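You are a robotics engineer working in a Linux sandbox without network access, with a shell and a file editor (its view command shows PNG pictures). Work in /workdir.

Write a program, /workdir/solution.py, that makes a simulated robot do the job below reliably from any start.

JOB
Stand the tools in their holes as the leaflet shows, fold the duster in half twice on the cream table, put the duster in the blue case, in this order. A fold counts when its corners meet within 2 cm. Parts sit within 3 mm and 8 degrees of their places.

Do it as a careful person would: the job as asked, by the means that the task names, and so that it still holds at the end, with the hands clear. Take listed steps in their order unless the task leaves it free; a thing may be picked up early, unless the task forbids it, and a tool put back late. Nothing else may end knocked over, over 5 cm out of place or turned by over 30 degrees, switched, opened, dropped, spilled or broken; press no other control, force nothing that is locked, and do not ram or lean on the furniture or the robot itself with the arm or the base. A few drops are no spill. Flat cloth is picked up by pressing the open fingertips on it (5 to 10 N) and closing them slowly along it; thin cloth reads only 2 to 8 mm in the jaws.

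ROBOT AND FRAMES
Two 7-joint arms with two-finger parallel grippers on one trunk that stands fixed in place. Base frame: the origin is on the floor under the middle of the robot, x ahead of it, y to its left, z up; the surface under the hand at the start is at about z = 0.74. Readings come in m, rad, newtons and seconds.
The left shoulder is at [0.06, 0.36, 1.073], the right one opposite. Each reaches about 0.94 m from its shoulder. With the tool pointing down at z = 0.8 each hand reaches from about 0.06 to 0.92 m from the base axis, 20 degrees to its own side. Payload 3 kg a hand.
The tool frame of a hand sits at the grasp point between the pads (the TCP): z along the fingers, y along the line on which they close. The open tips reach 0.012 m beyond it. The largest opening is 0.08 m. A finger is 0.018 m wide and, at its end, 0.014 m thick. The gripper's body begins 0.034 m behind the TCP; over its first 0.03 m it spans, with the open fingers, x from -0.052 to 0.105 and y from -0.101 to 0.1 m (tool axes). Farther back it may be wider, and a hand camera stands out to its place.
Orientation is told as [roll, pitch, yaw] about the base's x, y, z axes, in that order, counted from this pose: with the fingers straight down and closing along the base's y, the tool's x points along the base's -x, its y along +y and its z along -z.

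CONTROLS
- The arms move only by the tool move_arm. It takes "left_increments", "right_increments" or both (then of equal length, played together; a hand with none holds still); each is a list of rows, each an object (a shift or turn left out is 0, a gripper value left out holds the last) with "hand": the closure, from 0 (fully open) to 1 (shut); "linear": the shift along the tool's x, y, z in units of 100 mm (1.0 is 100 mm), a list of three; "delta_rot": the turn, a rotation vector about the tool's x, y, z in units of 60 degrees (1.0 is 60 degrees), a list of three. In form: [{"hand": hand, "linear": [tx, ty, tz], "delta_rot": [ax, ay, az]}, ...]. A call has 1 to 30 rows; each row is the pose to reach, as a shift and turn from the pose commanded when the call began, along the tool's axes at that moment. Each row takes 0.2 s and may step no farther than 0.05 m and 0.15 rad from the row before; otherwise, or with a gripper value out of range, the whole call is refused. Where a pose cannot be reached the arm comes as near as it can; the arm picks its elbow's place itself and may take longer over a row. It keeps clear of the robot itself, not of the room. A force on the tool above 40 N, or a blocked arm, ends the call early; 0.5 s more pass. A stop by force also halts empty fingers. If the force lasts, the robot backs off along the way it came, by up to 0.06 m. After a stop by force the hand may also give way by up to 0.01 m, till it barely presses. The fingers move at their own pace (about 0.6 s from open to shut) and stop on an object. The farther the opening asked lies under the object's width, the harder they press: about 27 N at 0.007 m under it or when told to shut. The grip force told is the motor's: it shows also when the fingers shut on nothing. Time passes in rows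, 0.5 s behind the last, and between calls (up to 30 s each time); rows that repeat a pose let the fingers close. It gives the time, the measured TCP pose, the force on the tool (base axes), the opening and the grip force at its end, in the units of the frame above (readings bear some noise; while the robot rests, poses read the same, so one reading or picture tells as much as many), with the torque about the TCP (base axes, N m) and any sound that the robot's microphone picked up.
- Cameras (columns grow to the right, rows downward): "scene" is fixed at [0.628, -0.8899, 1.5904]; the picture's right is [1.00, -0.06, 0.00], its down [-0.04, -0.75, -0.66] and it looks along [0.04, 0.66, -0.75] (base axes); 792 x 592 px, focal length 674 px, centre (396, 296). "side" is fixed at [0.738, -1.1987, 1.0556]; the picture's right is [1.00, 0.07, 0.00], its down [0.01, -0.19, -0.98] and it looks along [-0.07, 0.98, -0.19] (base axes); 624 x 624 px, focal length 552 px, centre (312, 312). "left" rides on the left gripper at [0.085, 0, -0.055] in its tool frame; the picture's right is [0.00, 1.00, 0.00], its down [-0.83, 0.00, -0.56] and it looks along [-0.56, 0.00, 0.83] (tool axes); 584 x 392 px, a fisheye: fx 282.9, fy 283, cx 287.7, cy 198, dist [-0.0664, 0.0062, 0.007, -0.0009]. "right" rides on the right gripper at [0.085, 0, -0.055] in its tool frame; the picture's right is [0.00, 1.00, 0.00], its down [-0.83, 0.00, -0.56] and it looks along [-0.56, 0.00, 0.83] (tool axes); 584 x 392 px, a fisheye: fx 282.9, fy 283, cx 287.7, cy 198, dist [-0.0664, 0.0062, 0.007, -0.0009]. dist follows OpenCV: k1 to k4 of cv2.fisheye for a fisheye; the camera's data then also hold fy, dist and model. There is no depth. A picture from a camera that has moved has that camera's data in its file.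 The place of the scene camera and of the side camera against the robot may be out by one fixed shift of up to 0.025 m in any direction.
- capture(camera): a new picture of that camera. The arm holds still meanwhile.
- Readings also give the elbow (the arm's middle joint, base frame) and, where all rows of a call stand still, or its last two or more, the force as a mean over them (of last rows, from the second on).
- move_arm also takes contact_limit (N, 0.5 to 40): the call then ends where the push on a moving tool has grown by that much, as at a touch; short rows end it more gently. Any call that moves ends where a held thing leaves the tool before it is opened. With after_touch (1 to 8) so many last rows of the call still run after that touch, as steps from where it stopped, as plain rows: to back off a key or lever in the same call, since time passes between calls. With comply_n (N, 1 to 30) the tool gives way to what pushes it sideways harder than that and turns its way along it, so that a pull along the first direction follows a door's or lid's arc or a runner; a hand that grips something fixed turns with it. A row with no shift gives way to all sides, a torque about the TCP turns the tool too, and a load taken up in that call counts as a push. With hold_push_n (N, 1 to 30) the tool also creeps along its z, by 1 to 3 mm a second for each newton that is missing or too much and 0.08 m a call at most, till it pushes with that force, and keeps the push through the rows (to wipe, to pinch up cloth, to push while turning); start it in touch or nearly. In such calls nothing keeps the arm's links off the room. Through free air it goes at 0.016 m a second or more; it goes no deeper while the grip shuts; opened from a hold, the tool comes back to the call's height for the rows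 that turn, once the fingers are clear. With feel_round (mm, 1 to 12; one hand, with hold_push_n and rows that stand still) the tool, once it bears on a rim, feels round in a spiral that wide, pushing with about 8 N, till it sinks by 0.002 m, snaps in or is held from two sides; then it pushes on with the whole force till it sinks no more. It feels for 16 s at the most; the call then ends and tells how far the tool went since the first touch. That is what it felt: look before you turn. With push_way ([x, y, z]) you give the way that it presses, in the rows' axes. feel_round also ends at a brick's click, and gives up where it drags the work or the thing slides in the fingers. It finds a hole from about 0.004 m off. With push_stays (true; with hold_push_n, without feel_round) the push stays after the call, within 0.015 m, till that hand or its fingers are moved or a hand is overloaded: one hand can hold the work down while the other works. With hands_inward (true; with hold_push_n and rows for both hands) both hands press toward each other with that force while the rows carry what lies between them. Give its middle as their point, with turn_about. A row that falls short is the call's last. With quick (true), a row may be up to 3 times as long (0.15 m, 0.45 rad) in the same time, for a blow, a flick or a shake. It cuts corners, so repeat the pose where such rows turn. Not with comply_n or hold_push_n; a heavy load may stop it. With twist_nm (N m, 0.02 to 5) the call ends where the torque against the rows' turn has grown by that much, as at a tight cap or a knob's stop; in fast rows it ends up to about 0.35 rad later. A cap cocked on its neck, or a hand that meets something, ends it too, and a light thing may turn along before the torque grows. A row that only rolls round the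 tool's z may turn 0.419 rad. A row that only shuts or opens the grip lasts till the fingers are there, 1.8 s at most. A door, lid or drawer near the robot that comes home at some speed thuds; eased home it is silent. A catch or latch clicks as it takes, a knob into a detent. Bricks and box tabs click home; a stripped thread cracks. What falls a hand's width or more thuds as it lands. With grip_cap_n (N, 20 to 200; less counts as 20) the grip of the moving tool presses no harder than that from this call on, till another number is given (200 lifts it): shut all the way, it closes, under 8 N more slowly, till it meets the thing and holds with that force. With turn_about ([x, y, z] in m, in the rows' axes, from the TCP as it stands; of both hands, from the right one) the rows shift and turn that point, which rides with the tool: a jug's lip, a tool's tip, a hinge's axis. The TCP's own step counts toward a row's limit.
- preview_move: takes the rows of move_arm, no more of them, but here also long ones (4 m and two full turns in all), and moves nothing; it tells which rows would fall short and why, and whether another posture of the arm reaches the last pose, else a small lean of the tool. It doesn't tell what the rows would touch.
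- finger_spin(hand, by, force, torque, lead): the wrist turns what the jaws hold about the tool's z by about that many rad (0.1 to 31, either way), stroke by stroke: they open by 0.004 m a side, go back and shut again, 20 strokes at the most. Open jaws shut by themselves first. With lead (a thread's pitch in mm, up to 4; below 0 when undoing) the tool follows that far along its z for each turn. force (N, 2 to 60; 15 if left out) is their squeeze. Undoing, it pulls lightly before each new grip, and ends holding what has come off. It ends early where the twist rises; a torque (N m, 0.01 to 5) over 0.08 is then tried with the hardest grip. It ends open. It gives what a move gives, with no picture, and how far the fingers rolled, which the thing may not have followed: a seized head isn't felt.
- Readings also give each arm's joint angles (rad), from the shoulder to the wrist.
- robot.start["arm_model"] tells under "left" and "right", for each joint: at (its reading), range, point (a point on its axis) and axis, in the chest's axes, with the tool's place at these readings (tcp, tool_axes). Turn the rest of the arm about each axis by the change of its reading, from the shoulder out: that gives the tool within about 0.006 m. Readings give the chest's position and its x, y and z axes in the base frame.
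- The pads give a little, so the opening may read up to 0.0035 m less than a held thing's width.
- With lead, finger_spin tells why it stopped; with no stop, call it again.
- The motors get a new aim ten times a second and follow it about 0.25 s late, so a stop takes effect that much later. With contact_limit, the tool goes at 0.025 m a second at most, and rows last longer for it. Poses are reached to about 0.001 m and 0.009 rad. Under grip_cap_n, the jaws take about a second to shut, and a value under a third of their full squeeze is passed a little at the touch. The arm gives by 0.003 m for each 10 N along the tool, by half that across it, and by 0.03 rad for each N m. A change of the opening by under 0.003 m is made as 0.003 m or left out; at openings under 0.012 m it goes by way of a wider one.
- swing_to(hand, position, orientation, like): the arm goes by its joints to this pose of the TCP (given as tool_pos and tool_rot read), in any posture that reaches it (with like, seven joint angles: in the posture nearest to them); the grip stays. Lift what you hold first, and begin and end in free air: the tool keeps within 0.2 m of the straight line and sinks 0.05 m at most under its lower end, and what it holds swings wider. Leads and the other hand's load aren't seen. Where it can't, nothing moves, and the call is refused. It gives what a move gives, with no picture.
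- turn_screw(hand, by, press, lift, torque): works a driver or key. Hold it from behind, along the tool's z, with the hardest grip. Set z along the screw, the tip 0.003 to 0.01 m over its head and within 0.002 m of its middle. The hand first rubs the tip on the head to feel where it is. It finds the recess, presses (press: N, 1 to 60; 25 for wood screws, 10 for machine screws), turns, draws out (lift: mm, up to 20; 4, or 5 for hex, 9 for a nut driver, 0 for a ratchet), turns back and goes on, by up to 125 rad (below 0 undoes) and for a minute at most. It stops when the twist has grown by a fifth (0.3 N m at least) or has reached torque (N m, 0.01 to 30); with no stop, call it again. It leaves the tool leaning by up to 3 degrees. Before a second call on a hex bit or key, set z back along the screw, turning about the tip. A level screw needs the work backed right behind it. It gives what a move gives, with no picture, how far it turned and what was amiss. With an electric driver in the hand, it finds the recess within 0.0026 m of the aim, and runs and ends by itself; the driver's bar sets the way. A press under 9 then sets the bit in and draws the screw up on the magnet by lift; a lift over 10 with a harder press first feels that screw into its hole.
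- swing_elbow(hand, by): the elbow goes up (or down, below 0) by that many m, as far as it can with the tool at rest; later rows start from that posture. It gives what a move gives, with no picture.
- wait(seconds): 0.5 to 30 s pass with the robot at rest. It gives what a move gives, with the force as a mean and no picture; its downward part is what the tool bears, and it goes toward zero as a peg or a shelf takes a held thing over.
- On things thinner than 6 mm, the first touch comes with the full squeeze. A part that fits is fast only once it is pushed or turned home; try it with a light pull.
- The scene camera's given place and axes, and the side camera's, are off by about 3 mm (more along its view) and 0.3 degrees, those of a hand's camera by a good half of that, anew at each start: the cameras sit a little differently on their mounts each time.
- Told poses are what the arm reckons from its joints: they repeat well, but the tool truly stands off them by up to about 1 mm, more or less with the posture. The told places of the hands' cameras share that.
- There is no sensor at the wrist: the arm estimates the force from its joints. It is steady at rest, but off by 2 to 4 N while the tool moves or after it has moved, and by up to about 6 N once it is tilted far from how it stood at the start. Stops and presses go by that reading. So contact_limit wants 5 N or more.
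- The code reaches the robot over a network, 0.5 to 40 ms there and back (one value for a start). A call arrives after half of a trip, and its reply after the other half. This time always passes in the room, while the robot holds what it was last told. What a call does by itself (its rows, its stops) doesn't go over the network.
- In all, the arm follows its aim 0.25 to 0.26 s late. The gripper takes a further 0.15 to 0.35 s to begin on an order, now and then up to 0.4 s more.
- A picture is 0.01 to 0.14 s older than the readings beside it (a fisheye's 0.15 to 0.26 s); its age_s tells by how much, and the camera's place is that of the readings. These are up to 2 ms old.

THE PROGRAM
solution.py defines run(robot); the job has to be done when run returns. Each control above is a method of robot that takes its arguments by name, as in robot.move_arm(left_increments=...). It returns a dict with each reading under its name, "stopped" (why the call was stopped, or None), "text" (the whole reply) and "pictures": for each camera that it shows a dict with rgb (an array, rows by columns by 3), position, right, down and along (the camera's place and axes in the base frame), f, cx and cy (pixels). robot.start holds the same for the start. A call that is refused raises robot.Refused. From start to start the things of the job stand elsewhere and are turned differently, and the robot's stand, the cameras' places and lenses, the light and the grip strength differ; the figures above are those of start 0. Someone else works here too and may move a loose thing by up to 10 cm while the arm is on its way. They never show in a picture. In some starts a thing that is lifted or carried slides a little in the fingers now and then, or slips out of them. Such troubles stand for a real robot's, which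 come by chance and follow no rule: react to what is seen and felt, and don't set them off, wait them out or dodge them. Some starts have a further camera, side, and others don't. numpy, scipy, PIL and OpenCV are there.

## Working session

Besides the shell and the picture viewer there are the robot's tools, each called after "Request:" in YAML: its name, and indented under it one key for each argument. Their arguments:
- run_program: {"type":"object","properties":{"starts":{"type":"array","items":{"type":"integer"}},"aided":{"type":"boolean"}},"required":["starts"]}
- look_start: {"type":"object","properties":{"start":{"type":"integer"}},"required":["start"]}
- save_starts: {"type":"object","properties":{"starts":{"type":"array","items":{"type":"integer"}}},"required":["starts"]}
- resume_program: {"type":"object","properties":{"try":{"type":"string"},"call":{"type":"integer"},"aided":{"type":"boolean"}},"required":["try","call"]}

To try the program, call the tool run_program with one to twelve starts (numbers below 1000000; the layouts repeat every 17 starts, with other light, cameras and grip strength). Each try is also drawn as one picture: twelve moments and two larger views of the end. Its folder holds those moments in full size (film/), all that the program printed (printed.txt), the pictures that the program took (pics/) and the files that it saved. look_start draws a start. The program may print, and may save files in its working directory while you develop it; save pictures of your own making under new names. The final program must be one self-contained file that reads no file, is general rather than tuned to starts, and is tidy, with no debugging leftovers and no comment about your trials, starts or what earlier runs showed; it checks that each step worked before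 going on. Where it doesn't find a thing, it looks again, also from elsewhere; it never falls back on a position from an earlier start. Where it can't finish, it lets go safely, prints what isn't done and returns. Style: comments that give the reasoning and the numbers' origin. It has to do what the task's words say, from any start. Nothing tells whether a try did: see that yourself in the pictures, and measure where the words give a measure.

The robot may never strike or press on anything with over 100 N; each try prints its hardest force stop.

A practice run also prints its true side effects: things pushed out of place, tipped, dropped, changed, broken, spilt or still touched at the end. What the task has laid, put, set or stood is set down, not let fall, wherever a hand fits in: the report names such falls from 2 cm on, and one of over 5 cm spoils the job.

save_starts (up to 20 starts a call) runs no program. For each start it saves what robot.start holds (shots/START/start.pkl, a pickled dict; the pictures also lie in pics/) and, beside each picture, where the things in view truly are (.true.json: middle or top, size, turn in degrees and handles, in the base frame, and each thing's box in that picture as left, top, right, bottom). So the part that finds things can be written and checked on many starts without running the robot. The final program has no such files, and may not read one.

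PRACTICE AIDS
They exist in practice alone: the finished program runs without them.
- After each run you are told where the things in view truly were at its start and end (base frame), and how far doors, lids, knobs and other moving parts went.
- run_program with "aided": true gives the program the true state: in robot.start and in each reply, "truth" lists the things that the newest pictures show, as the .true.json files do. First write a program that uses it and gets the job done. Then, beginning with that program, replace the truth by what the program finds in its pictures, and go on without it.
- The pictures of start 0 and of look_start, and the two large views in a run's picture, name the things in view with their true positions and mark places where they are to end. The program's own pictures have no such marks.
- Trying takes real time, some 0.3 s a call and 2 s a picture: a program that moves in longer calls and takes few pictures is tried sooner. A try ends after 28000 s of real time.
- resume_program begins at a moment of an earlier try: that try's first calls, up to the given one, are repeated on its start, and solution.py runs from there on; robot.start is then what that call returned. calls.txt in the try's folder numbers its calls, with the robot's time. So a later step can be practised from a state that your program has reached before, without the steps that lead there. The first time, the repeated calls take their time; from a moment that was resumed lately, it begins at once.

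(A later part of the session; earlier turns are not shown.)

```bash
cd /workdir; cat src/70_duster.py
```

```text
# ----------------------------------------------------------------------------
# Steps 2 and 3: the duster. Places are (u, v) in the table's frame, and so are yaws.
# ----------------------------------------------------------------------------

SIDE = 0.293                    # the duster's edge, measured in pictures of it lying flat
CLOTH_Z = TABLE_Z + 0.002       # the top of one layer
PINCH_OPENING = 0.06
BITE = 0.012                    # a corner is pinched this far from its edges
OVERHANG = 0.018                # so much of the folded duster stands out stiffly over the table's end
CELL = 0.002
V = dict(off=0.002, taut=0.003, short=0.012, z=0.764, roll=10, g=0.058, land=0.014, over=0.004, roll2=30, pull_roll=15, zpull=0.80)  #DEV
CASE_ASIDE = (0.455, 0.15)      # where the case waits, between the folding place and the shirt


def across(direction):
    return np.array([-direction[1], direction[0]])


def lean_apart(spacing):
    """The wrists need 0.26 m between them, and stand 0.3 m behind the TCPs."""
    return float(np.degrees(max(0.26 - spacing, 0) / 0.6)) * 1.8


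class Outline:
    """The duster as one picture shows it, laid on a grid of the table."""

    def __init__(self, view, table, z=CLOTH_Z, up_to_v=WALL_V):
        places = table.grid((-0.1, 0.72), (-0.1, up_to_v), CELL, z)
        self.view, self.places, self.cells = view, places, table.uv(places)
        yellow = ndimage.binary_opening(view.read(view.colour('yellow'), places) > 0.5, iterations=2)
        # Seen at a slant, its sheen pales it to the hue of wood; there is none of that in the folding place.
        u, v = np.moveaxis(self.cells, -1, 0)
        blueness, wooden = view.read(view.features[1], places), view.read(view.features[0], places) > 0.32
        mask = ndimage.binary_propagation(largest_patch(yellow), mask=(
            (blueness < -0.33) & (view.read(view.clear, places) > 0.5) & (u > 0) & (u < 0.33) & (v > 0) & (v < 0.27)))
        self.mask = ndimage.binary_fill_holes(ndimage.binary_dilation(mask, iterations=3, mask=(blueness < -0.4) & ~wooden))
        self.points = self.cells[self.mask]
        self.area = len(self.points) * CELL ** 2
        if self.area < 0.004:       # the oiler shows as less than half of this, the tightest heap as more
            raise Setback('the duster is not in the picture')
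        border = max(cv2.findContours(self.mask.astype(np.uint8), cv2.RETR_LIST, cv2.CHAIN_APPROX_NONE)[0], key=len)
        self.border = border[:, 0, 1], border[:, 0, 0]
        self.rim = self.cells[self.border]

    def tip(self, direction):
        reach = self.points @ unit(direction)
        return self.points[reach > reach.max() - CELL].mean(0)

    def inward(self, tip):
        """The line that halves the cloth's angle at a tip."""
        near = self.points[np.linalg.norm(self.points - tip, axis=1) < 0.035]
        return unit(near.mean(0) - tip)

    def depth(self):
        """For each point of the duster, its distance from the rim."""
        return ndimage.distance_transform_edt(self.mask)[self.mask] * CELL

    def bluntness(self):
        """For each point of the rim, the cloth's share of its surroundings: 0.25 at a square corner."""
        disc = cv2.getStructuringElement(cv2.MORPH_ELLIPSE, (31, 31)).astype(np.float32)
        return cv2.filter2D(self.mask.astype(np.float32), -1, disc / disc.sum())[self.border]

    def corner(self, tip):
        """Where the hems meet at that tip; None unless it lies flat and square."""
        distance = np.linalg.norm(self.rim - tip, axis=1)
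        near = self.rim[(distance > 0.012) & (distance < 0.06)]
        side = (near - tip) @ across(self.inward(tip)) > 0
        if min(side.sum(), (~side).sum()) < 12:
            return None
        hems = near[side], near[~side]
        normals = np.array([np.linalg.svd(hem - hem.mean(0))[2][1] for hem in hems])
        if abs(normals[0] @ normals[1]) > 0.35:     # 20 degrees off square
            return None
        meet = np.linalg.solve(normals, [n @ hem.mean(0) for n, hem in zip(normals, hems)])
        # Blur rounds a flat corner off by up to 6 mm. The rim's cells lie half a cell inside.
        return meet - 0.7 * CELL * self.inward(tip) if span(meet, tip) < 0.011 else None

    def edges(self):
        """Pairs of rim points to lift the duster by, the best first. After a draw the front tip is a
        true corner, and the straight rim that runs from it a hem. The rim at the back, where the
        hands were, would only give the same lay again."""
        blunt = self.bluntness()
        sharpest = np.flatnonzero((blunt == ndimage.minimum_filter1d(blunt, 15, mode='wrap')) & (blunt < 0.38))
        picks = np.union1d(sharpest, np.arange(0, len(self.rim), 7))
        front = self.rim[:, 1].min()
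        bonus = np.isin(picks, sharpest) * np.interp(self.rim[picks, 1] - front, (0.02, 0.12), (0.07, 0.02))
        pairs = []
        for i, j in itertools.permutations(range(len(picks)), 2):
            a, b = self.rim[picks[i]], self.rim[picks[j]]
            # Nearer than 0.185 m the wrists would meet; aslant the other way the arms would cross.
            if 0.185 < span(a, b) < SIDE + 0.02 and -100 < azimuth(b - a) < 45:
                beside = (self.rim - a) @ across(unit(b - a))
                side = 1 if beside.max() < -beside.min() else -1
                outward = side * across(unit(b - a))
                worth = (0.5 * span(a, b) + bonus[i] + bonus[j] - 2 * min((side * beside).max(), 0.04)
                         - 0.15 * max(outward[1], 0) - 0.03 * outward[1] - 0.001 * max(azimuth(b - a) - 15, 0))
                pairs.append((worth, a, b, outward))
        return [pair[1:] for pair in sorted(pairs, key=lambda pair: -pair[0])]

    def rim_at(self, place, outward):
        """The duster's outermost point in the lane that a finger sweeps through the place."""
        offsets = self.points - place
        lane = offsets[(abs(offsets @ across(outward)) < 0.005) & (abs(offsets @ outward) < 0.06)]
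        return place + outward * (lane @ outward).max() if len(lane) else place

    def front_corner(self, way):
        """Of the duster lying square with the table: its front corner towards +u (way 1) or -u (-1)."""
        near = self.points[np.linalg.norm(self.points - self.tip((way, -1)), axis=1) < 0.04]
        return np.array([way * np.percentile(way * near[:, 0], 97), np.percentile(near[:, 1], 3)]) + (way * CELL / 2, -CELL / 2)

    def box(self):
        """Middle and sides (along u, along v) of the smallest rectangle round the duster."""
        middle, sides, angle = cv2.minAreaRect(self.rim.astype(np.float32))
        return np.array(middle), np.array(sides if abs(wrap(angle, 0, 180)) < 45 else sides[::-1]) + CELL


class DusterStep:
    def __init__(self, bench):
        self.bench, self.table = bench, bench.table
        self.left, self.right = bench.left, bench.right
        self.home = Case(*bench.case.centre[:2], bench.case.yaw)
        self.tried = []     # places where the hand came up empty

    # -- looking and taking hold

    def axes(self, yaw, lean=0.0, roll=0.0):
        return pose(self.table.yaw + yaw, lean, roll)

    def yaw_of(self, arm):
        return wrap(split(arm.R)[1] - self.table.yaw)

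    def look(self, u, v, z=1.08, height=CLOTH_Z):
        view = self.bench.look(self.table.point(u, v - 0.04, z), self.table.yaw + 90)
        outline = Outline(view, self.table, height)
        self.dev('look area %.2f' % (outline.area / SIDE ** 2))  #DEV
        return outline

    def find(self, u, v):
        """Looks where the duster should be, then all over the table, and again from over its middle."""
        for place in ((u, v), (0.15, 0.2), (0.45, 0.2), (0.15, 0.45)):
            try:
                outline = self.look(*place, 1.12)
            except Setback:
                continue
            middle = outline.points.mean(0)
            return outline if span(middle, place) < 0.12 else self.look(*np.clip(middle, 0.05, (0.55, 0.4)), 1.12)
        raise Setback('the duster was not found')

    def dev(self, *a):  #DEV
        T = TRUTH.get('duster'); C = T and np.c_[self.table.uv(T['own_corners']), np.array(T['own_corners'])[:, 2] - TABLE_Z]  #DEV
        log('[%.0f p%d]' % (self.right.time, dev_note.n), *a, T and np.round(C * 1000).astype(int).tolist(), 'w %.4f %.4f' % (self.left.width, self.right.width), 'elb %.2f %.2f' % (self.left.elbow[2], self.right.elbow[2]))  #DEV

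    def off_walls(self, places):
        """By how much places are too near the case for the open fingers (0.045 m), or the table's edges."""
        case = self.bench.case
        xy = abs(Table(case.centre, case.yaw).uv(self.table.point(*places.T))) - CASE_HALF
        return np.maximum(0.05 - abs(xy.max(1)), 0) + np.maximum(0.03 - places.min(1), 0)

    def bare(self, places):
        """Whether fingertips may be set down there: on the table, and clear of the block and the case."""
        u, v = np.transpose(places)
        return (u > 0.003) & (v > 0.003) & (v < 0.285) & (u < self.table.uv(self.bench.case.centre)[0] - CASE_HALF[0] - 0.015)

    def untried(self, places):
        return np.all([np.linalg.norm(places - place, axis=1) > 0.025 for place in self.tried + [(9, 9)]], axis=0)

    def plan_touch(self, arm, place, yaws, opening, lean=0):
        """The hand's pose with its open fingertips on the table at the place, for the best of the
        yaws; it leans more than asked only to reach. None if there is no room or reach."""
        bench, best = self.bench, (-np.inf, None)
        for (rank, yaw), more in itertools.product(enumerate(yaws), (0, 10, -10, 20, -20, 30)):
            R = self.axes(yaw, lean + more)
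            p = self.table.point(*place) - TIP * R[:, 2]
            if arm.yaw_free(split(R)[1], p) and arm.reaches(p, R) and arm.reaches(p + 0.05 * UP, R):
                room = min(hand_clearance(p, R, opening, bench.case.standing()), bench.room(p, R), 0.015)
                worth = 1e4 * room - 5 * rank - abs(more)
                if room > 0.003 and worth > best[0] and abs(lean + more) <= 30:
                    best = worth, (p, R)
        return best[1]

    def hover(self, arm, touch, opening):
        if touch is None:
            raise Setback(f'the {arm.side} hand cannot get at the duster')
        p, R = touch
        self.bench.travel(arm, at(p, TABLE_Z + 0.06), R, opening)
        arm.raise_elbow()
        arm.go(to(at(p, TABLE_Z + 0.04), R, rows=2))    # the fingertips are still over the rim's height

    def holds(self, arm):
        return 0.0008 < arm.width < 0.016       # a pinch of one layer reads 0.002, a handful up to 0.012

    def check_held(self, *arms):
        for arm in arms:
            if not self.holds(arm):
                raise Setback(f'the {arm.side} hand does not hold the duster')

    def grab(self, outline):
        """A handful from the middle of a heap. At the back the fingers close along
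        the wooden block's length, so that they cannot take that as well."""
        arm, places = self.right, outline.points
        place = places[(outline.depth() - 2 * self.off_walls(places) + self.untried(places)).argmax()]
        self.tried.append(place)
        yaws = (90, 75, 105, 270) if place[1] > 0.26 else (90, 60, 120, 30, 150, 0, 180)
        self.hover(arm, self.plan_touch(arm, place, yaws, 0.064), 0.064)
        arm.attempt(to(at(arm.p, TABLE_Z + 0.018), rows=5), contact_limit=6)
        arm.attempt(to(opening=0.0), to(), to())
        self.dev('grab', place, arm.p[2])  #DEV
        self.check_held(arm)

    def pinch(self, arm, outline, touch, inward):
        """Sets the open fingertips down and closes them slowly. On cloth they press with 7 N, as the
        task says. Astride a corner they slide on the bare table, where they judder from 4 N on.
        If the cloth was only pushed along, they try again a little farther in."""
        self.hover(arm, touch, PINCH_OPENING)
        p, R = touch
        for _ in range(3):
            for limit in (6, 9):    # the force reading may jump by 6 N as the arm sets off
                arm.attempt(to(at(p, TABLE_Z + 0.005), R, rows=12), contact_limit=limit)
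                if arm.p[2] < TABLE_Z + 0.03:
                    break
            z0 = arm.p[2]  #DEV
            fingertips = [self.table.uv(p + way * (PINCH_OPENING / 2 + 0.006) * R[:, 1]) for way in (-1, 1)]
            on_cloth = any(np.linalg.norm(outline.points - tip, axis=1).min() < 0.005 for tip in fingertips)
            for force in (7 if on_cloth else 2, 2, 1):
                closing = [to(opening=w) for w in np.arange(arm.width - 0.004, 0.011, -0.004)]
                if arm.attempt(to(), *closing, to(opening=0.0, rows=3),
                               hold_push_n=force, push_way=(arm.R.T @ -UP).tolist()):
                    break
            self.dev('pinch', arm.side, self.table.uv(p + TIP * R[:, 2]), 'yaw %.0f' % self.yaw_of(arm), 'touch %.4f' % z0, on_cloth, force)  #DEV
            if arm.width > 0.0013:
                break
            p = p + 0.005 * heading(self.table.yaw + azimuth(inward))
            arm.go(to(arm.p + 0.003 * UP, opening=0.015, rows=3), to(arm.p + 0.025 * UP, rows=2),
                   to(at(p, arm.p[2] + 0.025), R, PINCH_OPENING, rows=3))
        self.check_held(arm)

    def let_go(self, *arms):
        together({arm: [to(opening=max(0.04, arm.width), rows=4), to(arm.p + 0.03 * UP, rows=2),
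                        to(at(arm.p, max(arm.p[2] + 0.04, TRAVEL_Z - 0.03)), opening=MAX_OPENING)] for arm in arms})

    def move(self, arm, *stations, step=0.045):
        """One hand through stations (u, v, z, yaw), leaning as its reach asks for."""
        goals = [to(self.table.point(u, v, z), self.axes(yaw)) for u, v, z, yaw in stations]
        arm.go(*(to(p, arm.leant(p, R)) for p, R, _ in arm.plan(goals, step)), step=step + 0.001)

    def step_aside(self, arm):
        """Out of the other arm's way and its pictures."""
        u, v, z, yaw = (0.5, -0.03, 1.0, 110) if arm is self.right else (-0.17, 0.42, 1.1, -30)
        p = self.table.point(u, v, z)
        self.bench.travel(arm, p, arm.leant(p, self.axes(yaw)))
        arm.unwind()

    def carry(self, spacing, *stations, step=0.045, must_arrive=True):
        """Both hands, spacing apart along u and cameras outside, through stations (u of their middle,
        v, z, roll). Before the table only the left one rolls: its palm would meet the right shoulder."""
        goals, lean = {self.left: [], self.right: []}, max(lean_apart(spacing), 5)
        for u, v, z, roll in stations:
            goals[self.left].append(to(self.table.point(u - spacing / 2, v, z), self.axes(0, lean + 5, roll)))
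            goals[self.right].append(to(self.table.point(u + spacing / 2, v, z), self.axes(180, lean - 5, -max(roll, 0))))
        arrived = together(goals, step)
        log('Q', stations[-1], self.left.joints.round(1), self.right.joints.round(1), 'w %.4f %.4f' % (self.left.width, self.right.width))  #DEV
        self.check_held(self.left, self.right)
        if must_arrive and not arrived:
            raise Setback('the hands did not get where they should')

    # -- making room

    def make_room(self):
        """The heap goes to the back, and the case to where the heap lay, with its strip at the back."""
        arm = self.right
        for _ in range(6):
            outline = self.find(0.36, 0.2)
            if np.mean((outline.points[:, 0] > 0.29) & (outline.points[:, 1] < 0.36)) < 0.03 \
                    and np.mean(outline.points[:, 1] < 0.3) < 0.03:
                return slide_case(self.bench, Case(*self.table.point(*CASE_ASIDE)[:2], self.table.yaw))
            try:
                self.grab(outline)
                self.move(arm, (*self.table.uv(arm.p), 1.17, 70), (0.11, 0.49, 1.15, 80))
                arm.wait(1)
                self.move(arm, (0.11, 0.49, 0.95, 80), (0.13, 0.46, 0.79, 80), step=0.025)
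            except Setback as setback:
                log('SETBACK', setback)  #DEV
            self.let_go(arm)
        raise Setback('the duster could not be moved out of the way')

    # -- spreading

    def pull_out(self, outline):
        """One hand lets a heap hang and draws it out along u, long enough for two hands. It takes
        the sharpest tip that has bare table round it, else a handful."""
        arm, rim = self.right, outline.rim
        worth = (np.linalg.norm(rim - outline.points.mean(0), axis=1) - outline.bluntness()
                 - 10 * self.off_walls(rim) - (rim[:, 1] > 0.26) - ~self.untried(rim))
        if worth.max() > -0.4:
            tip = rim[worth.argmax()]
            inward = outline.inward(tip)
            self.tried.append(tip)
            yaws = azimuth(inward) + np.array([0, 180, 20, 200, -20, 160])
            self.pinch(arm, outline, self.plan_touch(arm, tip + BITE * inward, yaws, PINCH_OPENING), inward)
        else:
            self.grab(outline)
        self.lay_out(arm)

    def lay_out(self, arm):
        yaw, start, end = (90, 0.12, 0.30) if arm is self.right else (0, 0.2, 0.04)
        self.move(arm, (*self.table.uv(arm.p), max(arm.p[2], 1.1), self.yaw_of(arm)), (start, 0.15, 1.15, yaw))
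        self.check_held(arm)
        self.move(arm, (start, 0.15, 0.93, yaw), (end, 0.15, 0.79, yaw), step=0.035)
        self.let_go(arm)
        self.tried = []

    def take_edge(self, outline):
        """Both hands pinch the best edge near its ends, across it, with one fingertip on the cloth:
        this takes only the top layer. Returns whether it seems a whole hem; None if no edge will do."""
        for a, b, outward in outline.edges():
            corners = outline.corner(a), outline.corner(b)
            whole = all(c is not None for c in corners) and abs(span(*corners) - SIDE) < 0.014
            a, b = corners if whole else (a, b)
            along, bite = unit(b - a), BITE if whole else BITE + 0.004
            # The less the fingers gather, the less a corner is tucked under when it is let go.
            places = np.array([outline.rim_at(place, outward) + (V['off'] if whole else -0.004) * outward
                               for place in (a + bite * along, b - bite * along)])
            fingertips = np.vstack([places + reach * outward for reach in (-0.04, 0.025)])
            if not (self.bare(fingertips).all() and self.untried(places).all()):
                continue
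            touches = [self.plan_touch(arm, place, [azimuth(way * along)], PINCH_OPENING, lean_apart(span(*places)))
                       for arm, place, way in zip((self.left, self.right), places, (1, -1))]
            if all(touches):
                break
        else:
            return None
        log('edge', a, b, whole, '%.3f' % span(a, b))  #DEV
        self.step_aside(self.right)
        for arm, place, touch in zip((self.left, self.right), places, touches):
            try:
                self.pinch(arm, outline, touch, -outward)
            except Setback:
                self.tried.append(place)
                raise
        return whole

    def draw_on(self, spacing, u):
        """Both hands hang the duster before the table's front edge and begin to draw it onto
        the top. The edge smooths out the lower corners, which would land tucked under."""
        self.carry(spacing, (u, 0.15, 0.93, 0), (u, 0.09, 1.06, 0))
        # Where the robot stands close to the table, its own shoulder may cut this part short.
        self.carry(spacing, (u, 0.04, 1.06, -40), (u, -0.04, 1.05, -50), (u, -0.04, 0.92, -50), step=0.03,
                   must_arrive=False)
        self.carry(spacing, (u, 0.04, 0.88, -35), (u, 0.13, 0.83, 0), step=0.02)

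    def lay_down(self, spacing, u):
        self.carry(spacing, (u, 0.325, 0.79, 15), step=0.025)
        self.let_go(self.left, self.right)
        self.step_aside(self.left)
        self.tried = []

    def spread_and_fold(self):
        """One round of spreading; True if it went on into the first fold."""
        outline = self.find(0.17, 0.19)
        whole = self.take_edge(outline)
        if whole is None:
            self.pull_out(outline)
            return False
        spacing = span(self.left.p, self.right.p)
        if whole and self.fold_once(spacing + V['taut']):
            return True
        self.draw_on(spacing - 0.004, 0.175)
        self.lay_down(spacing - 0.004, 0.175)
        return False

    # -- folding

    def lower_corners(self, up_to_v):
        """The corners that lie on the table, each in the picture of the hand over it."""
        corners = []
        for arm, way in ((self.left, -1), (self.right, 1)):
            view = self.bench.view(arm)
            # The left camera is not calibrated, but it has the table's corner to measure from.
            table = (arm is self.left and fit_table([view], self.table)) or self.table
            arm is self.left and log('Lframe', self.table.uv(table.corner), table.yaw - self.table.yaw)  #DEV
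            outline = Outline(view, table, CLOTH_Z, up_to_v)
            corners.append(outline.corner(outline.tip((way, -1))))
        self.dev('lower', corners)  #DEV
        return corners

    def fold_once(self, spacing):
        """Draws the duster, held by two corners, onto the table and lays these back on the others. It
        ends as a strip along u that stands out over the table's end. False if it did not lie flat."""
        left, right = self.left, self.right
        u = SIDE / 2 - OVERHANG + 0.014     # the part that stands out pulls the rest that much after it
        for _ in range(3):
            self.draw_on(spacing, u)
            self.carry(spacing, (u, 0.345, 0.85, 0), (u, 0.25, 0.865, 0), step=0.02)
            near, far = self.lower_corners(0.21)
            if far is None or far[1] > 0.15:
                return False
            error = far[0] - (SIDE - OVERHANG)
            if abs(error) < 0.008 and near is not None and abs(span(near, far) - SIDE) < 0.014:
                break
            u -= 0.7 * error
        else:
            return False
        along = unit(far - near)
        for stations, step in ((((0.07, 0.80), (0.04, 0.778)), 0.012), (((V['short'], V['z']),), 0.007)):
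            together({arm: [to(self.table.point(*((near + far - way * spacing * along) / 2 + short * across(along)), z),
                               self.axes(90 - 90 * way, 5 + 5 * way, V['roll'] * way)) for short, z in stations]
                      for arm, way in ((left, 1), (right, -1))}, step)
        self.check_held(left, right)
        self.let_go(left, right)
        self.step_aside(left)
        return True

    def recover(self):
        """After a setback: what is still held is laid down on the table, and both hands are cleared."""
        left, right = self.left, self.right
        holder = next((arm for arm in (right, left) if self.holds(arm) and arm.p[2] > TABLE_Z + 0.03), None)
        for arm in (right, left):
            if arm is not holder:
                self.let_go(arm)
                self.step_aside(arm)
        if holder:
            self.lay_out(holder)
            self.step_aside(holder)

    def tips_at(self, u, v, z, roll, opening=None, rows=1, yaw=90):
        """A goal for the right hand's fingertips; they close in the plane of the second fold."""
        R = self.axes(yaw, 0, roll * np.sign(yaw))
        return to(self.table.point(u, v, z) - TIP * R[:, 2], R, opening, rows)

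    def scoop(self, v, yaw=90):
        """Takes all layers where they stand out over the table's end, one finger coming from below.
        A pinch from above would get only the upper one."""
        arm = self.right
        self.bench.travel(arm, *self.tips_at(-0.008, v, 0.79, -35, MAX_OPENING, yaw=yaw)[:3])
        arm.go(*(self.tips_at(u, v, z, -35, opening, rows, yaw) for u, z, opening, rows in (
            (-0.008, 0.77, None, 1), (-0.004, 0.746, None, 4), (0.003, 0.746, None, 2), (0.003, 0.746, 0.0, 5))))
        self.dev('scoop', v)  #DEV
        self.check_held(arm)

    def fold_again(self, outline):
        """Lays the end that stands out on the far one. The new crease is to stand out in its turn,
        so the strip is first pulled that far. The hand stays low and rolls forward early,
        so that the corners beside it droop the way they are to lie."""
        arm = self.right
        u, v = outline.front_corner(-1)
        grip = V['g']
        self.scoop(v + grip)
        arm.go(self.tips_at(-0.01, v + grip, 0.775, -20), step=0.015)
        pull = -0.15
        for _ in range(3):
            arm.go(self.tips_at(pull, v + grip, V['zpull'], V['pull_roll']), self.tips_at(-0.04, v + grip, 0.81, max(V['pull_roll'], 10)), step=0.015)
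            end, side = Outline(self.bench.view(arm), self.table, CLOTH_Z + 0.005).front_corner(1)
            self.dev('far end', end, side, pull, u)  #DEV
            too_far = end - (SIDE / 2 - OVERHANG - 0.003)
            if too_far < 0.006:
                break
            pull -= too_far
        end, side = end + u - V['land'], side + grip
        arm.go(self.tips_at(end - 0.04, side, 0.805, V['roll2']), self.tips_at(end + V['over'], side, 0.79, V['roll2']),
               self.tips_at(end, side, 0.766, 22, rows=6), step=0.012)
        self.check_held(arm)
        arm.go(self.tips_at(end, side, 0.766, 22, 0.03, rows=5), self.tips_at(end + 0.012, side, 0.785, 15, rows=3),
               self.tips_at(end + 0.012, side, 0.87, 0, MAX_OPENING), step=0.025)

    # -- putting it into the case

    def put_away(self, outline):
        """Takes all four layers at the crease and tows the duster, lying flat, round and over the
        case's wall. Lifted by one point it would collapse."""
        arm, table, bench = self.right, self.table, self.bench
        inside = table.uv(bench.case.point(0, INSIDE_Y))
        self.scoop(np.median(outline.points[outline.points[:, 0] < 0.03, 1]), -90)
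        # The duster turns about a point 0.09 m behind the grip, which is steered onto the case's middle line.
        pivot, course, goals = table.uv(arm.p) + (0.09, 0), 180.0, []
        while pivot[0] + 0.09 < inside[0] + 0.043 or course > 45:
            steer = np.clip(azimuth((0.08, inside[1] - pivot[1])) - course, -7, 7)
            course += steer
            pivot += heading(course)[:2] * (0.004 if abs(steer) == 7 else 0.012)
            u, v = pivot + 0.09 * heading(course)[:2]
            z = np.interp(u - inside[0], (-0.2, -0.13, -0.03, 0.043), (0.775, 0.805, 0.805, 0.768))
            goals.append(to(table.point(u, v, z), self.axes(course + 90, 0, 15)))
        bench.view(arm); self.dev('tow')  #DEV
        arm.go(*goals)
        bench.view(arm); self.dev('towed')  #DEV
        self.check_held(arm)
        arm.attempt(to(opening=0.024, rows=4), to(arm.p + 0.01 * table.U + 0.015 * UP, rows=2),
                    to(at(arm.p + 0.01 * table.U, TRAVEL_Z), opening=MAX_OPENING))
```

```bash
cd /workdir; cat src/10_motion.py src/20_view.py src/25_table.py
```

```text
import pickle  #DEV
import itertools

import cv2
import numpy as np
from scipy import ndimage, optimize
from scipy.spatial.transform import Rotation

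_log = open('log.txt', 'w')  #DEV
np.set_printoptions(precision=4, suppress=True, linewidth=200)  #DEV
def log(*a): _log.write(' '.join(str(x) for x in a) + '\n'); _log.flush()  #DEV

# ----------------------------------------------------------------------------
# Geometry. Lengths are in m, angles in degrees, points in the base frame.
# ----------------------------------------------------------------------------

UP = np.array([0.0, 0.0, 1.0])
TABLE_Z = 0.74                                  # from the task
TOOL_DOWN = np.diag([-1.0, 1.0, -1.0])          # the tool's axes at [0, 0, 0]
SHOULDER = {'left': np.array([0.06, 0.36, 1.073]),
            'right': np.array([0.06, -0.36, 1.073])}
HAND_CAMERA = np.array([0.085, 0.0, -0.055])    # in the tool frame
MAX_OPENING = 0.08
TIP = 0.012                                     # fingertips beyond the TCP


class Setback(Exception):
    """A step did not work; the caller looks again and repeats it."""


def unit(v):
    v = np.asarray(v, float)
    return v / max(np.linalg.norm(v), 1e-12)


def at(p, z):
    """The point over or under p at height z."""
    return np.array([p[0], p[1], z])


def level(v):
    return at(v, 0.0)


def span(a, b):
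    """Distance seen from above."""
    return float(np.hypot(a[0] - b[0], a[1] - b[1]))


def heading(angle):
    return np.array([np.cos(np.radians(angle)), np.sin(np.radians(angle)), 0.0])


def azimuth(v):
    return float(np.degrees(np.arctan2(v[1], v[0])))


def wrap(angle, about=0.0, period=360.0):
    return (angle - about + period / 2) % period - period / 2 + about


def turn(axis, angle):
    return Rotation.from_rotvec(np.asarray(axis, float) * np.radians(angle)).as_matrix()


def angle_between(A, B):
    return float(np.degrees(Rotation.from_matrix(A.T @ B).magnitude()))


def pose(yaw, lean=0.0, roll=0.0):
    """Fingers down with the camera looking towards yaw; then leant so that they point
    that way (about the line on which they close), and rolled so that they point to the left."""
    return turn(heading(yaw), roll) @ turn(heading(yaw - 90), lean) @ turn(UP, yaw) @ TOOL_DOWN


def split(R):
    """The inverse of pose: the lean as a rotation vector in degrees, and the yaw."""
    axis = np.cross(-UP, R[:, 2])
    lean = np.degrees(np.arctan2(np.linalg.norm(axis), -R[2, 2]))
    upright = turn(unit(axis), -lean) @ R
    return unit(axis) * lean, azimuth(-upright[:, 0])


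# ----------------------------------------------------------------------------
# Moving the arms
# ----------------------------------------------------------------------------

class Arm:
    """One arm. Moves are planned from the measured pose, so that what a stop or
    a push has left between the commanded and the true pose does not add up."""

    def __init__(self, robot, side):
        self.robot, self.side, self.shoulder = robot, side, SHOULDER[side]
        self.mirror = 1 if side == 'right' else -1      # the left arm is the right one's mirror image
        self.other = None

    def read(self, reply):
        side = self.side
        self.p = np.array(reply[side + '_tool_pos'])
        self.R = Rotation.from_euler('xyz', reply[side + '_tool_rot']).as_matrix() @ TOOL_DOWN
        self.width = reply[side + '_width']
        self.force = np.array(reply[side + '_ft_force'])
        self.joints = np.array(reply[side + '_joint angles'])
        self.stopped = reply['stopped']
        self.text = reply['text']
        self.time = reply['time']  #DEV
        self.elbow = np.array(reply[side + '_elbow'])  #DEV

    def note(self, reply):
        self.read(reply)
        self.other.read(reply)

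    def bearing(self, p):
        return azimuth(np.asarray(p) - self.shoulder)

    def wrist_turn(self, yaw, p):
        """The yaw against the arm's own direction. By arm_model the last joint
        allows -119 to 209 degrees of it; the angle is wrapped in the gap."""
        return wrap(self.mirror * (yaw - self.bearing(p)), 45.0)

    def yaw_free(self, yaw, p):
        return -100.0 <= self.wrist_turn(yaw, p) <= 190.0

    def stretch(self, p, R):
        """The wrist's distance from the shoulder. By arm_model the wrist lies 0.207 m
        behind the TCP and 0.088 m beside it, and the elbow allows 0.212 to 0.719 m."""
        d = np.asarray(p) - 0.207 * R[:, 2] - self.shoulder
        along = d @ R[:, 2]
        return np.hypot(along, np.linalg.norm(d - along * R[:, 2]) - 0.088)

    def reaches(self, p, R):
        return 0.23 < self.stretch(p, R) < 0.704      # with some reserve at both ends

    def leant(self, p, R):
        """R, leant away from the shoulder or towards it as little as it takes to reach p."""
        axis = np.cross(heading(self.bearing(p)), UP) * (1 if self.stretch(p, R) > 0.5 else -1)
        for lean in range(61):
            if self.reaches(p, turn(axis, lean) @ R):
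                break
        return turn(axis, lean) @ R

    def leg(self, start, goal, step, count=1):
        """Rows (place, axes, opening) from one pose to the next. Lean and yaw are
        blended apart, so the wrist never turns through the gap in its range."""
        (p0, R0), (p1, R1, opening) = start[:2], goal
        p1 = p0 if p1 is None else np.asarray(p1, float)
        R1 = R0 if R1 is None else R1
        (lean0, yaw0), (lean1, yaw1) = split(R0), split(R1)
        spin = wrap(yaw1 - yaw0)
        if abs(spin) > 20:
            spin = (self.mirror * (self.wrist_turn(yaw1, p1) - self.wrist_turn(yaw0, p0))
                    + wrap(self.bearing(p1) - self.bearing(p0)))
        # A row may turn by 8.6 degrees and shift by 0.05 m at most.
        count = max(count, int(np.ceil(np.linalg.norm(p1 - p0) / step)),
                    int(np.ceil((abs(spin) + np.linalg.norm(lean1 - lean0)) / 8.0)))
        rows = []
        for s in np.arange(1, count + 1) / count:
            lean = Rotation.from_rotvec(lean0 + s * (lean1 - lean0), degrees=True).as_matrix()
            rows.append((p0 + s * (p1 - p0), lean @ pose(yaw0 + s * spin), opening))
        return rows

    def plan(self, goals, step):
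        rows = [(self.p, self.R)]
        for goal in goals:
            rows += self.leg(rows[-1], goal[:3], step, goal[3])
        return rows[1:]

    def increments(self, rows, start):
        p0, R0 = start[:2]
        out = []
        for p, R, opening in rows:
            row = {'linear': (R0.T @ (p - p0) / 0.1).tolist(),
                   'delta_rot': (Rotation.from_matrix(R0.T @ R).as_rotvec(degrees=True) / 60).tolist()}
            if opening is not None:
                row['hand'] = float(np.clip(1 - opening / MAX_OPENING, 0, 1))
            out.append(row)
        return out

    def go(self, *goals, step=0.045, **options):
        """Through the goals in turn (see to); a Setback unless the last is reached."""
        if not play({self: self.plan(goals, step)}, **options):
            raise Setback(f'the {self.side} arm did not get where it should')

    def attempt(self, *goals, step=0.045, **options):
        """The same for moves that may end at a touch: True if they ran through."""
        return play({self: self.plan(goals, step)}, **options)

    def swing(self, p, R):
        """By the joints, into the plain posture with the elbow up."""
        like = [np.radians(self.mirror * self.bearing(p)), 0.3, 0, 2.2, 0, 0.7,
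                -np.radians(self.wrist_turn(split(R)[1], p))]
        angles = Rotation.from_matrix(R @ TOOL_DOWN).as_euler('xyz')
        try:
            self.note(self.robot.swing_to(hand=self.side, position=[float(x) for x in p],
                                          orientation=[float(x) for x in angles],
                                          like=[float(x) for x in like]))
        except self.robot.Refused as refusal:
            raise Setback(f'the {self.side} arm cannot swing: {refusal}')
        log(f'[{self.time:.0f}] swing', self.side, self.p, self.joints, self.stopped)  #DEV

    def unwind(self):
        """The arm picks its posture row by row, and over many moves it may wind itself up."""
        if abs(self.joints[2]) > 0.7 or abs(self.joints[4]) > 0.7:
            self.swing(self.p, self.R)

    def raise_elbow(self):
        """The arm picks its elbow's place itself and lets it sag to the side over time."""
        try:
            self.note(self.robot.swing_elbow(hand=self.side, by=0.3))
        except self.robot.Refused:
            pass    # it is as high as it gets

    def wait(self, seconds):
        self.note(self.robot.wait(seconds=seconds))

    def picture(self):
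        """A hand camera's picture is up to 0.26 s old, so the arm settles first."""
        self.wait(0.5)
        reply = self.robot.capture(camera=self.side)
        dev_note(self, reply)  #DEV
        return reply['pictures'][self.side]


def to(p=None, R=None, opening=None, rows=1):
    """A goal: place, axes and opening (None keeps each), in at least so many rows."""
    return p, R, opening, rows


def play(plans, **options):
    """Sends rows of one or both arms, 30 to a call. True if all were reached."""
    arms = list(plans)
    count = len(plans[arms[0]])
    starts = {arm: (arm.p, arm.R) for arm in arms}
    for first in range(0, count, 30):
        parts = {arm: plans[arm][first:first + 30] for arm in arms}
        rows = {arm.side + '_increments': arm.increments(parts[arm], starts[arm]) for arm in arms}
        try:
            arms[0].note(arms[0].robot.move_arm(**rows, **options))
        except arms[0].robot.Refused as refusal:
            raise Setback(f'a move was refused: {refusal}')
        starts = {arm: parts[arm][-1] for arm in arms}
        for arm in arms:
            off = np.linalg.norm(arm.p - starts[arm][0])
            short = off > 0.012 or angle_between(arm.R, starts[arm][1]) > 6
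            if (short and not options) or (arm.stopped and 'contact_limit' not in options): log(f'[{arm.time:.0f}] !', arm.side, 'p', arm.p, 'off', arm.p - starts[arm][0], 'ang %.1f' % angle_between(arm.R, starts[arm][1]), 'q', arm.joints, 'F', arm.force, ' '.join(l for l in arm.text.split('\n') if 'short' in l)[:200] if not arm.stopped else arm.stopped[:160])  #DEV
            if arm.stopped or (short and 'hold_push_n' not in options):
                return False
    return True


def together(goals, step=0.045, **options):
    """Both arms through their goals, leg by leg in step. True if all were reached."""
    plans = {arm: [(arm.p, arm.R)] for arm in goals}
    for legs in zip(*goals.values()):
        legs = dict(zip(goals, legs))
        count = max(len(arm.leg(plans[arm][-1], g[:3], step, g[3])) for arm, g in legs.items())
        for arm, g in legs.items():
            plans[arm] += arm.leg(plans[arm][-1], g[:3], step, count)
    return play({arm: rows[1:] for arm, rows in plans.items()}, **options)


TRUTH = {}  #DEV
def dev_note(arm, reply):  #DEV
    T = {t['name']: t for t in reply.get('truth', [])}; TRUTH.update(T)  #DEV
    dev_note.n = getattr(dev_note, 'n', 0) + 1  #DEV
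    pickle.dump((reply['pictures'][arm.side], T, arm.p, arm.R), open('p%03d.pkl' % dev_note.n, 'wb'))  #DEV
dev_note.n = 0  #DEV


# ----------------------------------------------------------------------------
# Pictures
# ----------------------------------------------------------------------------

# Colours as measured in hand-camera pictures: ln(red/green) and ln(blue/green)
# against the table's, which cancels cast and shading, and ln(brightness) against
# the table's. Each is (lowest, highest, softness of these bounds).
ANY = (-9, 9, 1)
COLOURS = {
    'table': ((-0.03, 0.04, 0.02), (-0.07, 0.06, 0.03), (-0.7, 9, 0.1)),
    'paper': ((-0.03, 0.0, 0.015), (0.065, 0.11, 0.015), (-0.35, 9, 0.1)),
    'yellow': ((0.06, 0.32, 0.04), (-3, -0.56, 0.07), ANY),
    'brass': ((0.07, 0.27, 0.04), (-0.85, -0.44, 0.06), (-1.1, 9, 0.2)),
    'wood': ((0.19, 0.32, 0.03), (-0.6, -0.33, 0.05), ANY),
    'block': ((0.11, 0.2, 0.02), (-0.36, -0.2, 0.04), (-0.9, 9, 0.2)),
    'steel': ((-0.03, 0.16, 0.04), (-0.3, 0.03, 0.06), (-1.0, 9, 0.2)),
    'dark': ((-0.06, 0.08, 0.04), (-0.08, 0.16, 0.06), (-2.2, -1.1, 0.15)),
    'red': ((0.7, 9, 0.15), (-0.6, 0.5, 0.1), ANY),
    'green': ((-9, -0.55, 0.12), (-1.2, -0.25, 0.1), ANY),
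    'blue': ((-1.2, -0.2, 0.04), (0.33, 9, 0.05), ANY),
    'foam': ((-0.13, 0.02, 0.03), (0.08, 0.26, 0.04), (-9, -0.6, 0.12)),
}


class View:
    """A picture of a hand's camera (a fisheye), with the camera's place."""

    def __init__(self, picture, opening=MAX_OPENING, mount=np.zeros(6), tint=None):
        self.picture = picture
        self.rgb = picture['rgb'].astype(np.float32)
        self.correct(mount)
        self.clear = self._clear_of_hand(opening)
        smooth = cv2.GaussianBlur(self.rgb, (0, 0), 0.7) + 4    # the 4 tames grain in the dark
        self.ln = np.log(smooth)
        ratio, brightness = self.ln[..., [0, 2]] - self.ln[..., [1]], smooth.mean(-1)
        clear = self.clear > 0
        if tint is None:    # in a view from high up most of what is bright is the table
            tint = np.median(ratio[clear & (brightness > 0.7 * np.percentile(brightness[clear], 95))], 0)
        self.tint, ratio = tint, ratio - tint
        # The exposure changes from picture to picture; the table is the yardstick.
        table = clear & (abs(ratio[..., 0]) < 0.04) & (abs(ratio[..., 1]) < 0.08)
        white = np.percentile(brightness[table], 80) if table.sum() > 1500 else 0
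        white = max(white, np.percentile(brightness[clear], 80))
        self.features = ratio[..., 0], ratio[..., 1], np.log(brightness / white)
        self._maps = {}

    def _clear_of_hand(self, opening):
        """1 where neither the fingers, the palm nor the lens's black rim show."""
        rows, columns = self.rgb.shape[:2]
        ray = self.ray(np.dstack(np.meshgrid(np.arange(columns), np.arange(rows)))) @ self.axes
        tilt = np.radians(34)   # the camera looks this far from the tool's z towards the fingers
        inward = ray[..., 1] * np.cos(tilt) + ray[..., 2] * np.sin(tilt)
        ahead = ray[..., 2] * np.cos(tilt) - ray[..., 1] * np.sin(tilt)
        hidden = ray[..., 2] < np.cos(np.radians(60))
        for face in (0.011, 0.0, -0.011):
            length = (HAND_CAMERA[0] - face) / np.maximum(inward, 1e-6)
            out, z = abs(length * ray[..., 0]) - opening / 2, HAND_CAMERA[2] + length * ahead
            hidden |= (z < TIP + 0.003) & (out > -0.004) & (out < 0.02 + 0.7 * (TIP - z))
        return (~hidden & (z > -0.023)).astype(np.float32)

    def colour(self, name):
        """Per pixel, from 0 to 1, how well it fits one of COLOURS."""
        if name not in self._maps:
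            beyond = sum((np.maximum(np.maximum(low - f, f - high), 0) / soft) ** 2
                         for f, (low, high, soft) in zip(self.features, COLOURS[name]))
            self._maps[name] = (np.exp(-beyond / 2) * self.clear).astype(np.float32)
        return self._maps[name]

    def correct(self, mount):
        """Applies the mount's error: a shift (m) and a turn (rad) in the camera's axes."""
        axes = np.array([self.picture[k] for k in ('right', 'down', 'along')], float).T
        self.position = np.asarray(self.picture['position'], float) + axes @ mount[:3]
        self.axes = axes @ Rotation.from_rotvec(mount[3:]).as_matrix()

    def _bend(self, angle):
        k, a2 = self.picture['dist'], angle * angle
        return angle * (1 + a2 * (k[0] + a2 * (k[1] + a2 * (k[2] + a2 * k[3]))))

    def pixel(self, points):
        c = self.picture
        d = (np.asarray(points, float) - self.position) @ self.axes
        r = np.hypot(d[..., 0], d[..., 1]) + 1e-12
        scale = self._bend(np.minimum(np.arctan2(r, d[..., 2]), 1.4)) / r
        return np.stack([c['cx'] + c['f'] * scale * d[..., 0],
                         c['cy'] + c['fy'] * scale * d[..., 1]], -1)

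    def ray(self, pixels):
        c = self.picture
        xy = (np.asarray(pixels, float) - [c['cx'], c['cy']]) / [c['f'], c['fy']]
        r = np.linalg.norm(xy, axis=-1, keepdims=True) + 1e-12
        table = np.linspace(0, 1.4, 200)
        angle = np.interp(r, self._bend(table), table)
        return np.concatenate([xy / r * np.sin(angle), np.cos(angle)], -1) @ self.axes.T

    def on_plane(self, pixels, z):
        ray = self.ray(pixels)
        return self.position + ray * ((z - self.position[2]) / ray[..., 2])[..., None]

    def sample(self, image, pixels):
        """Bilinear values of an image of the picture's size, 0 outside it."""
        flat = np.asarray(pixels, np.float32).reshape(-1, 2)
        rows = np.resize(flat, (-(-len(flat) // 1024), 1024, 2))    # remap limits a side's length
        values = cv2.remap(image, rows, None, cv2.INTER_LINEAR)
        return values.reshape(-1, *image.shape[2:])[:len(flat)].reshape(
            np.shape(pixels)[:-1] + image.shape[2:])

    def read(self, image, points):
        return self.sample(image, self.pixel(points))


# ----------------------------------------------------------------------------
# The table
# ----------------------------------------------------------------------------

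class Table:
    """A frame at the table's corner nearest the robot, where both arms reach:
    u runs along the front edge (on the right arm's side), v along the near end."""

    def __init__(self, corner, yaw):
        self.corner, self.yaw = level(corner), yaw
        self.U, self.V = heading(yaw), heading(yaw + 90)

    def point(self, u, v, z=TABLE_Z):
        u, v = np.asarray(u, float)[..., None], np.asarray(v, float)[..., None]
        return self.corner + u * self.U + v * self.V + z * UP

    def uv(self, p):
        return (np.asarray(p, float)[..., :2] - self.corner[:2]) @ np.array([self.U[:2], self.V[:2]]).T

    def grid(self, u_range, v_range, step, z=TABLE_Z):
        return self.point(*np.meshgrid(np.arange(*u_range, step), np.arange(*v_range, step), indexing='ij'), z)


def largest_patch(mask):
    labels, count = ndimage.label(mask)
    return labels == 1 + np.argmax(np.bincount(labels.ravel())[1:]) if count else np.zeros_like(mask, bool)


def find_table(view):
    """The two edges that meet nearest the robot, roughly; None if they do not show."""
    places = Table([0, 0], 0).grid((0, 1.2), (-0.9, 0.6), 0.005)
    # The floor has much the same hue, but at most 0.7 of the brightness.
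    top = (view.read(view.colour('table'), places) > 0.8) & (view.read(view.features[2], places) > -0.3)
    top = ndimage.binary_opening(top)
    if top.sum() < 3000:
        return None
    bins, best = np.arange(-1.5, 1.5, 0.004), (0.0, None)
    for yaw in np.arange(-89.0, 0.0):
        # With the true yaw, the count of the top's points jumps at each of the edges.
        counts = [np.histogram(c, bins)[0].astype(float) for c in Table([0, 0], yaw).uv(places[top]).T]
        rises = [ndimage.gaussian_filter1d(c, 1.5, order=1) * (np.cumsum(c) < 0.08 * c.sum()) for c in counts]
        score = rises[0].max() * rises[1].max()
        if score > best[0]:
            best = score, Table(Table([0, 0], yaw).point(*(bins[r.argmax()] + 0.002 for r in rises)), yaw)
    return best[1]


def fit_table(views, table):
    """The same edges to a millimetre, where the top's colour ends; None if they do not show."""
    across, along = np.arange(-0.02, 0.02, 0.0005), np.arange(0.03, 0.5, 0.005)
    edges = [], []
    for view in views:
        shade = view.features[2] + 3 * np.minimum(view.features[0], 0)  # the floor is darker and greener
        for k, edge in enumerate(edges):
            places = table.point(*np.meshgrid(across, along)[::1 - 2 * k])
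            rise = ndimage.gaussian_filter1d(view.read(shade, places), 2, axis=1, order=1)
            peak = rise.argmax(1)
            inner = places[np.arange(len(peak)), np.minimum(peak + 10, len(across) - 1)]
            good = (view.read(view.colour('table'), inner) > 0.5) & (view.read(view.clear, places).min(1) > 0.9)
            edge.extend(places[np.arange(len(peak)), peak][good & (rise.max(1) > 0.015)])
    if min(len(edge) for edge in edges) < 12:
        return None

    def misfit(x):
        return np.concatenate([Table(x, x[2]).uv(edge)[:, k] for k, edge in enumerate(edges)]) * 1000

    x = optimize.least_squares(misfit, [*table.corner[:2], table.yaw], loss='cauchy', x_scale=[0.001, 0.001, 0.3]).x
    return Table(x, x[2]) if np.median(abs(misfit(x))) < 2 else None


class Leaflet:
    """A board 0.42 m wide that slants back by 27 degrees to a height of 0.265 m.
    x runs along its foot from the end near the robot, y back from that foot."""
    SLANT = np.radians(27)

    def __init__(self, corner, yaw):
        self.frame = Table(corner, yaw)

    def distance(self, points):
        x, y = np.moveaxis(self.frame.uv(points), -1, 0)
        z = points[..., 2] - TABLE_Z
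        return np.max([-x, x - 0.42, z * np.sin(self.SLANT) - y * np.cos(self.SLANT), z - 0.265], axis=0)


def find_leaflet(views, table):
    """By its white margin along the foot and up the near end; None if it does not show."""
    along, up = np.arange(0.02, 0.3, 0.03), np.arange(0.02, 0.2, 0.02)
    corners = table.grid((0.1, 0.5), (0.25, 0.55), 0.004, 0.0).reshape(-1, 1, 3)
    best = (0.6, None)
    for yaw in table.yaw + np.arange(-16, 17, 2):
        frame, score = Table([0, 0], yaw), 0
        for inward in (0.005, -0.005):
            x, height = np.r_[along, inward + 0 * up], np.r_[inward + 0 * along, up]
            points = corners + frame.point(x, height * np.tan(Leaflet.SLANT)) + height[:, None] * UP
            pixels = [view.pixel(points) for view in views]
            paper = sum(view.sample(view.colour('paper'), px) for view, px in zip(views, pixels))
            seen = sum(view.sample(view.clear, px) for view, px in zip(views, pixels))
            score = score + np.sign(inward) * (paper / np.maximum(seen, 1)).mean(1)
        if score.max() > best[0]:
            best = score.max(), Leaflet(corners[score.argmax(), 0], yaw)
    log('leaflet', best[0], best[1] and (table.uv(best[1].frame.corner), best[1].frame.yaw))  #DEV
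    return best[1]
```

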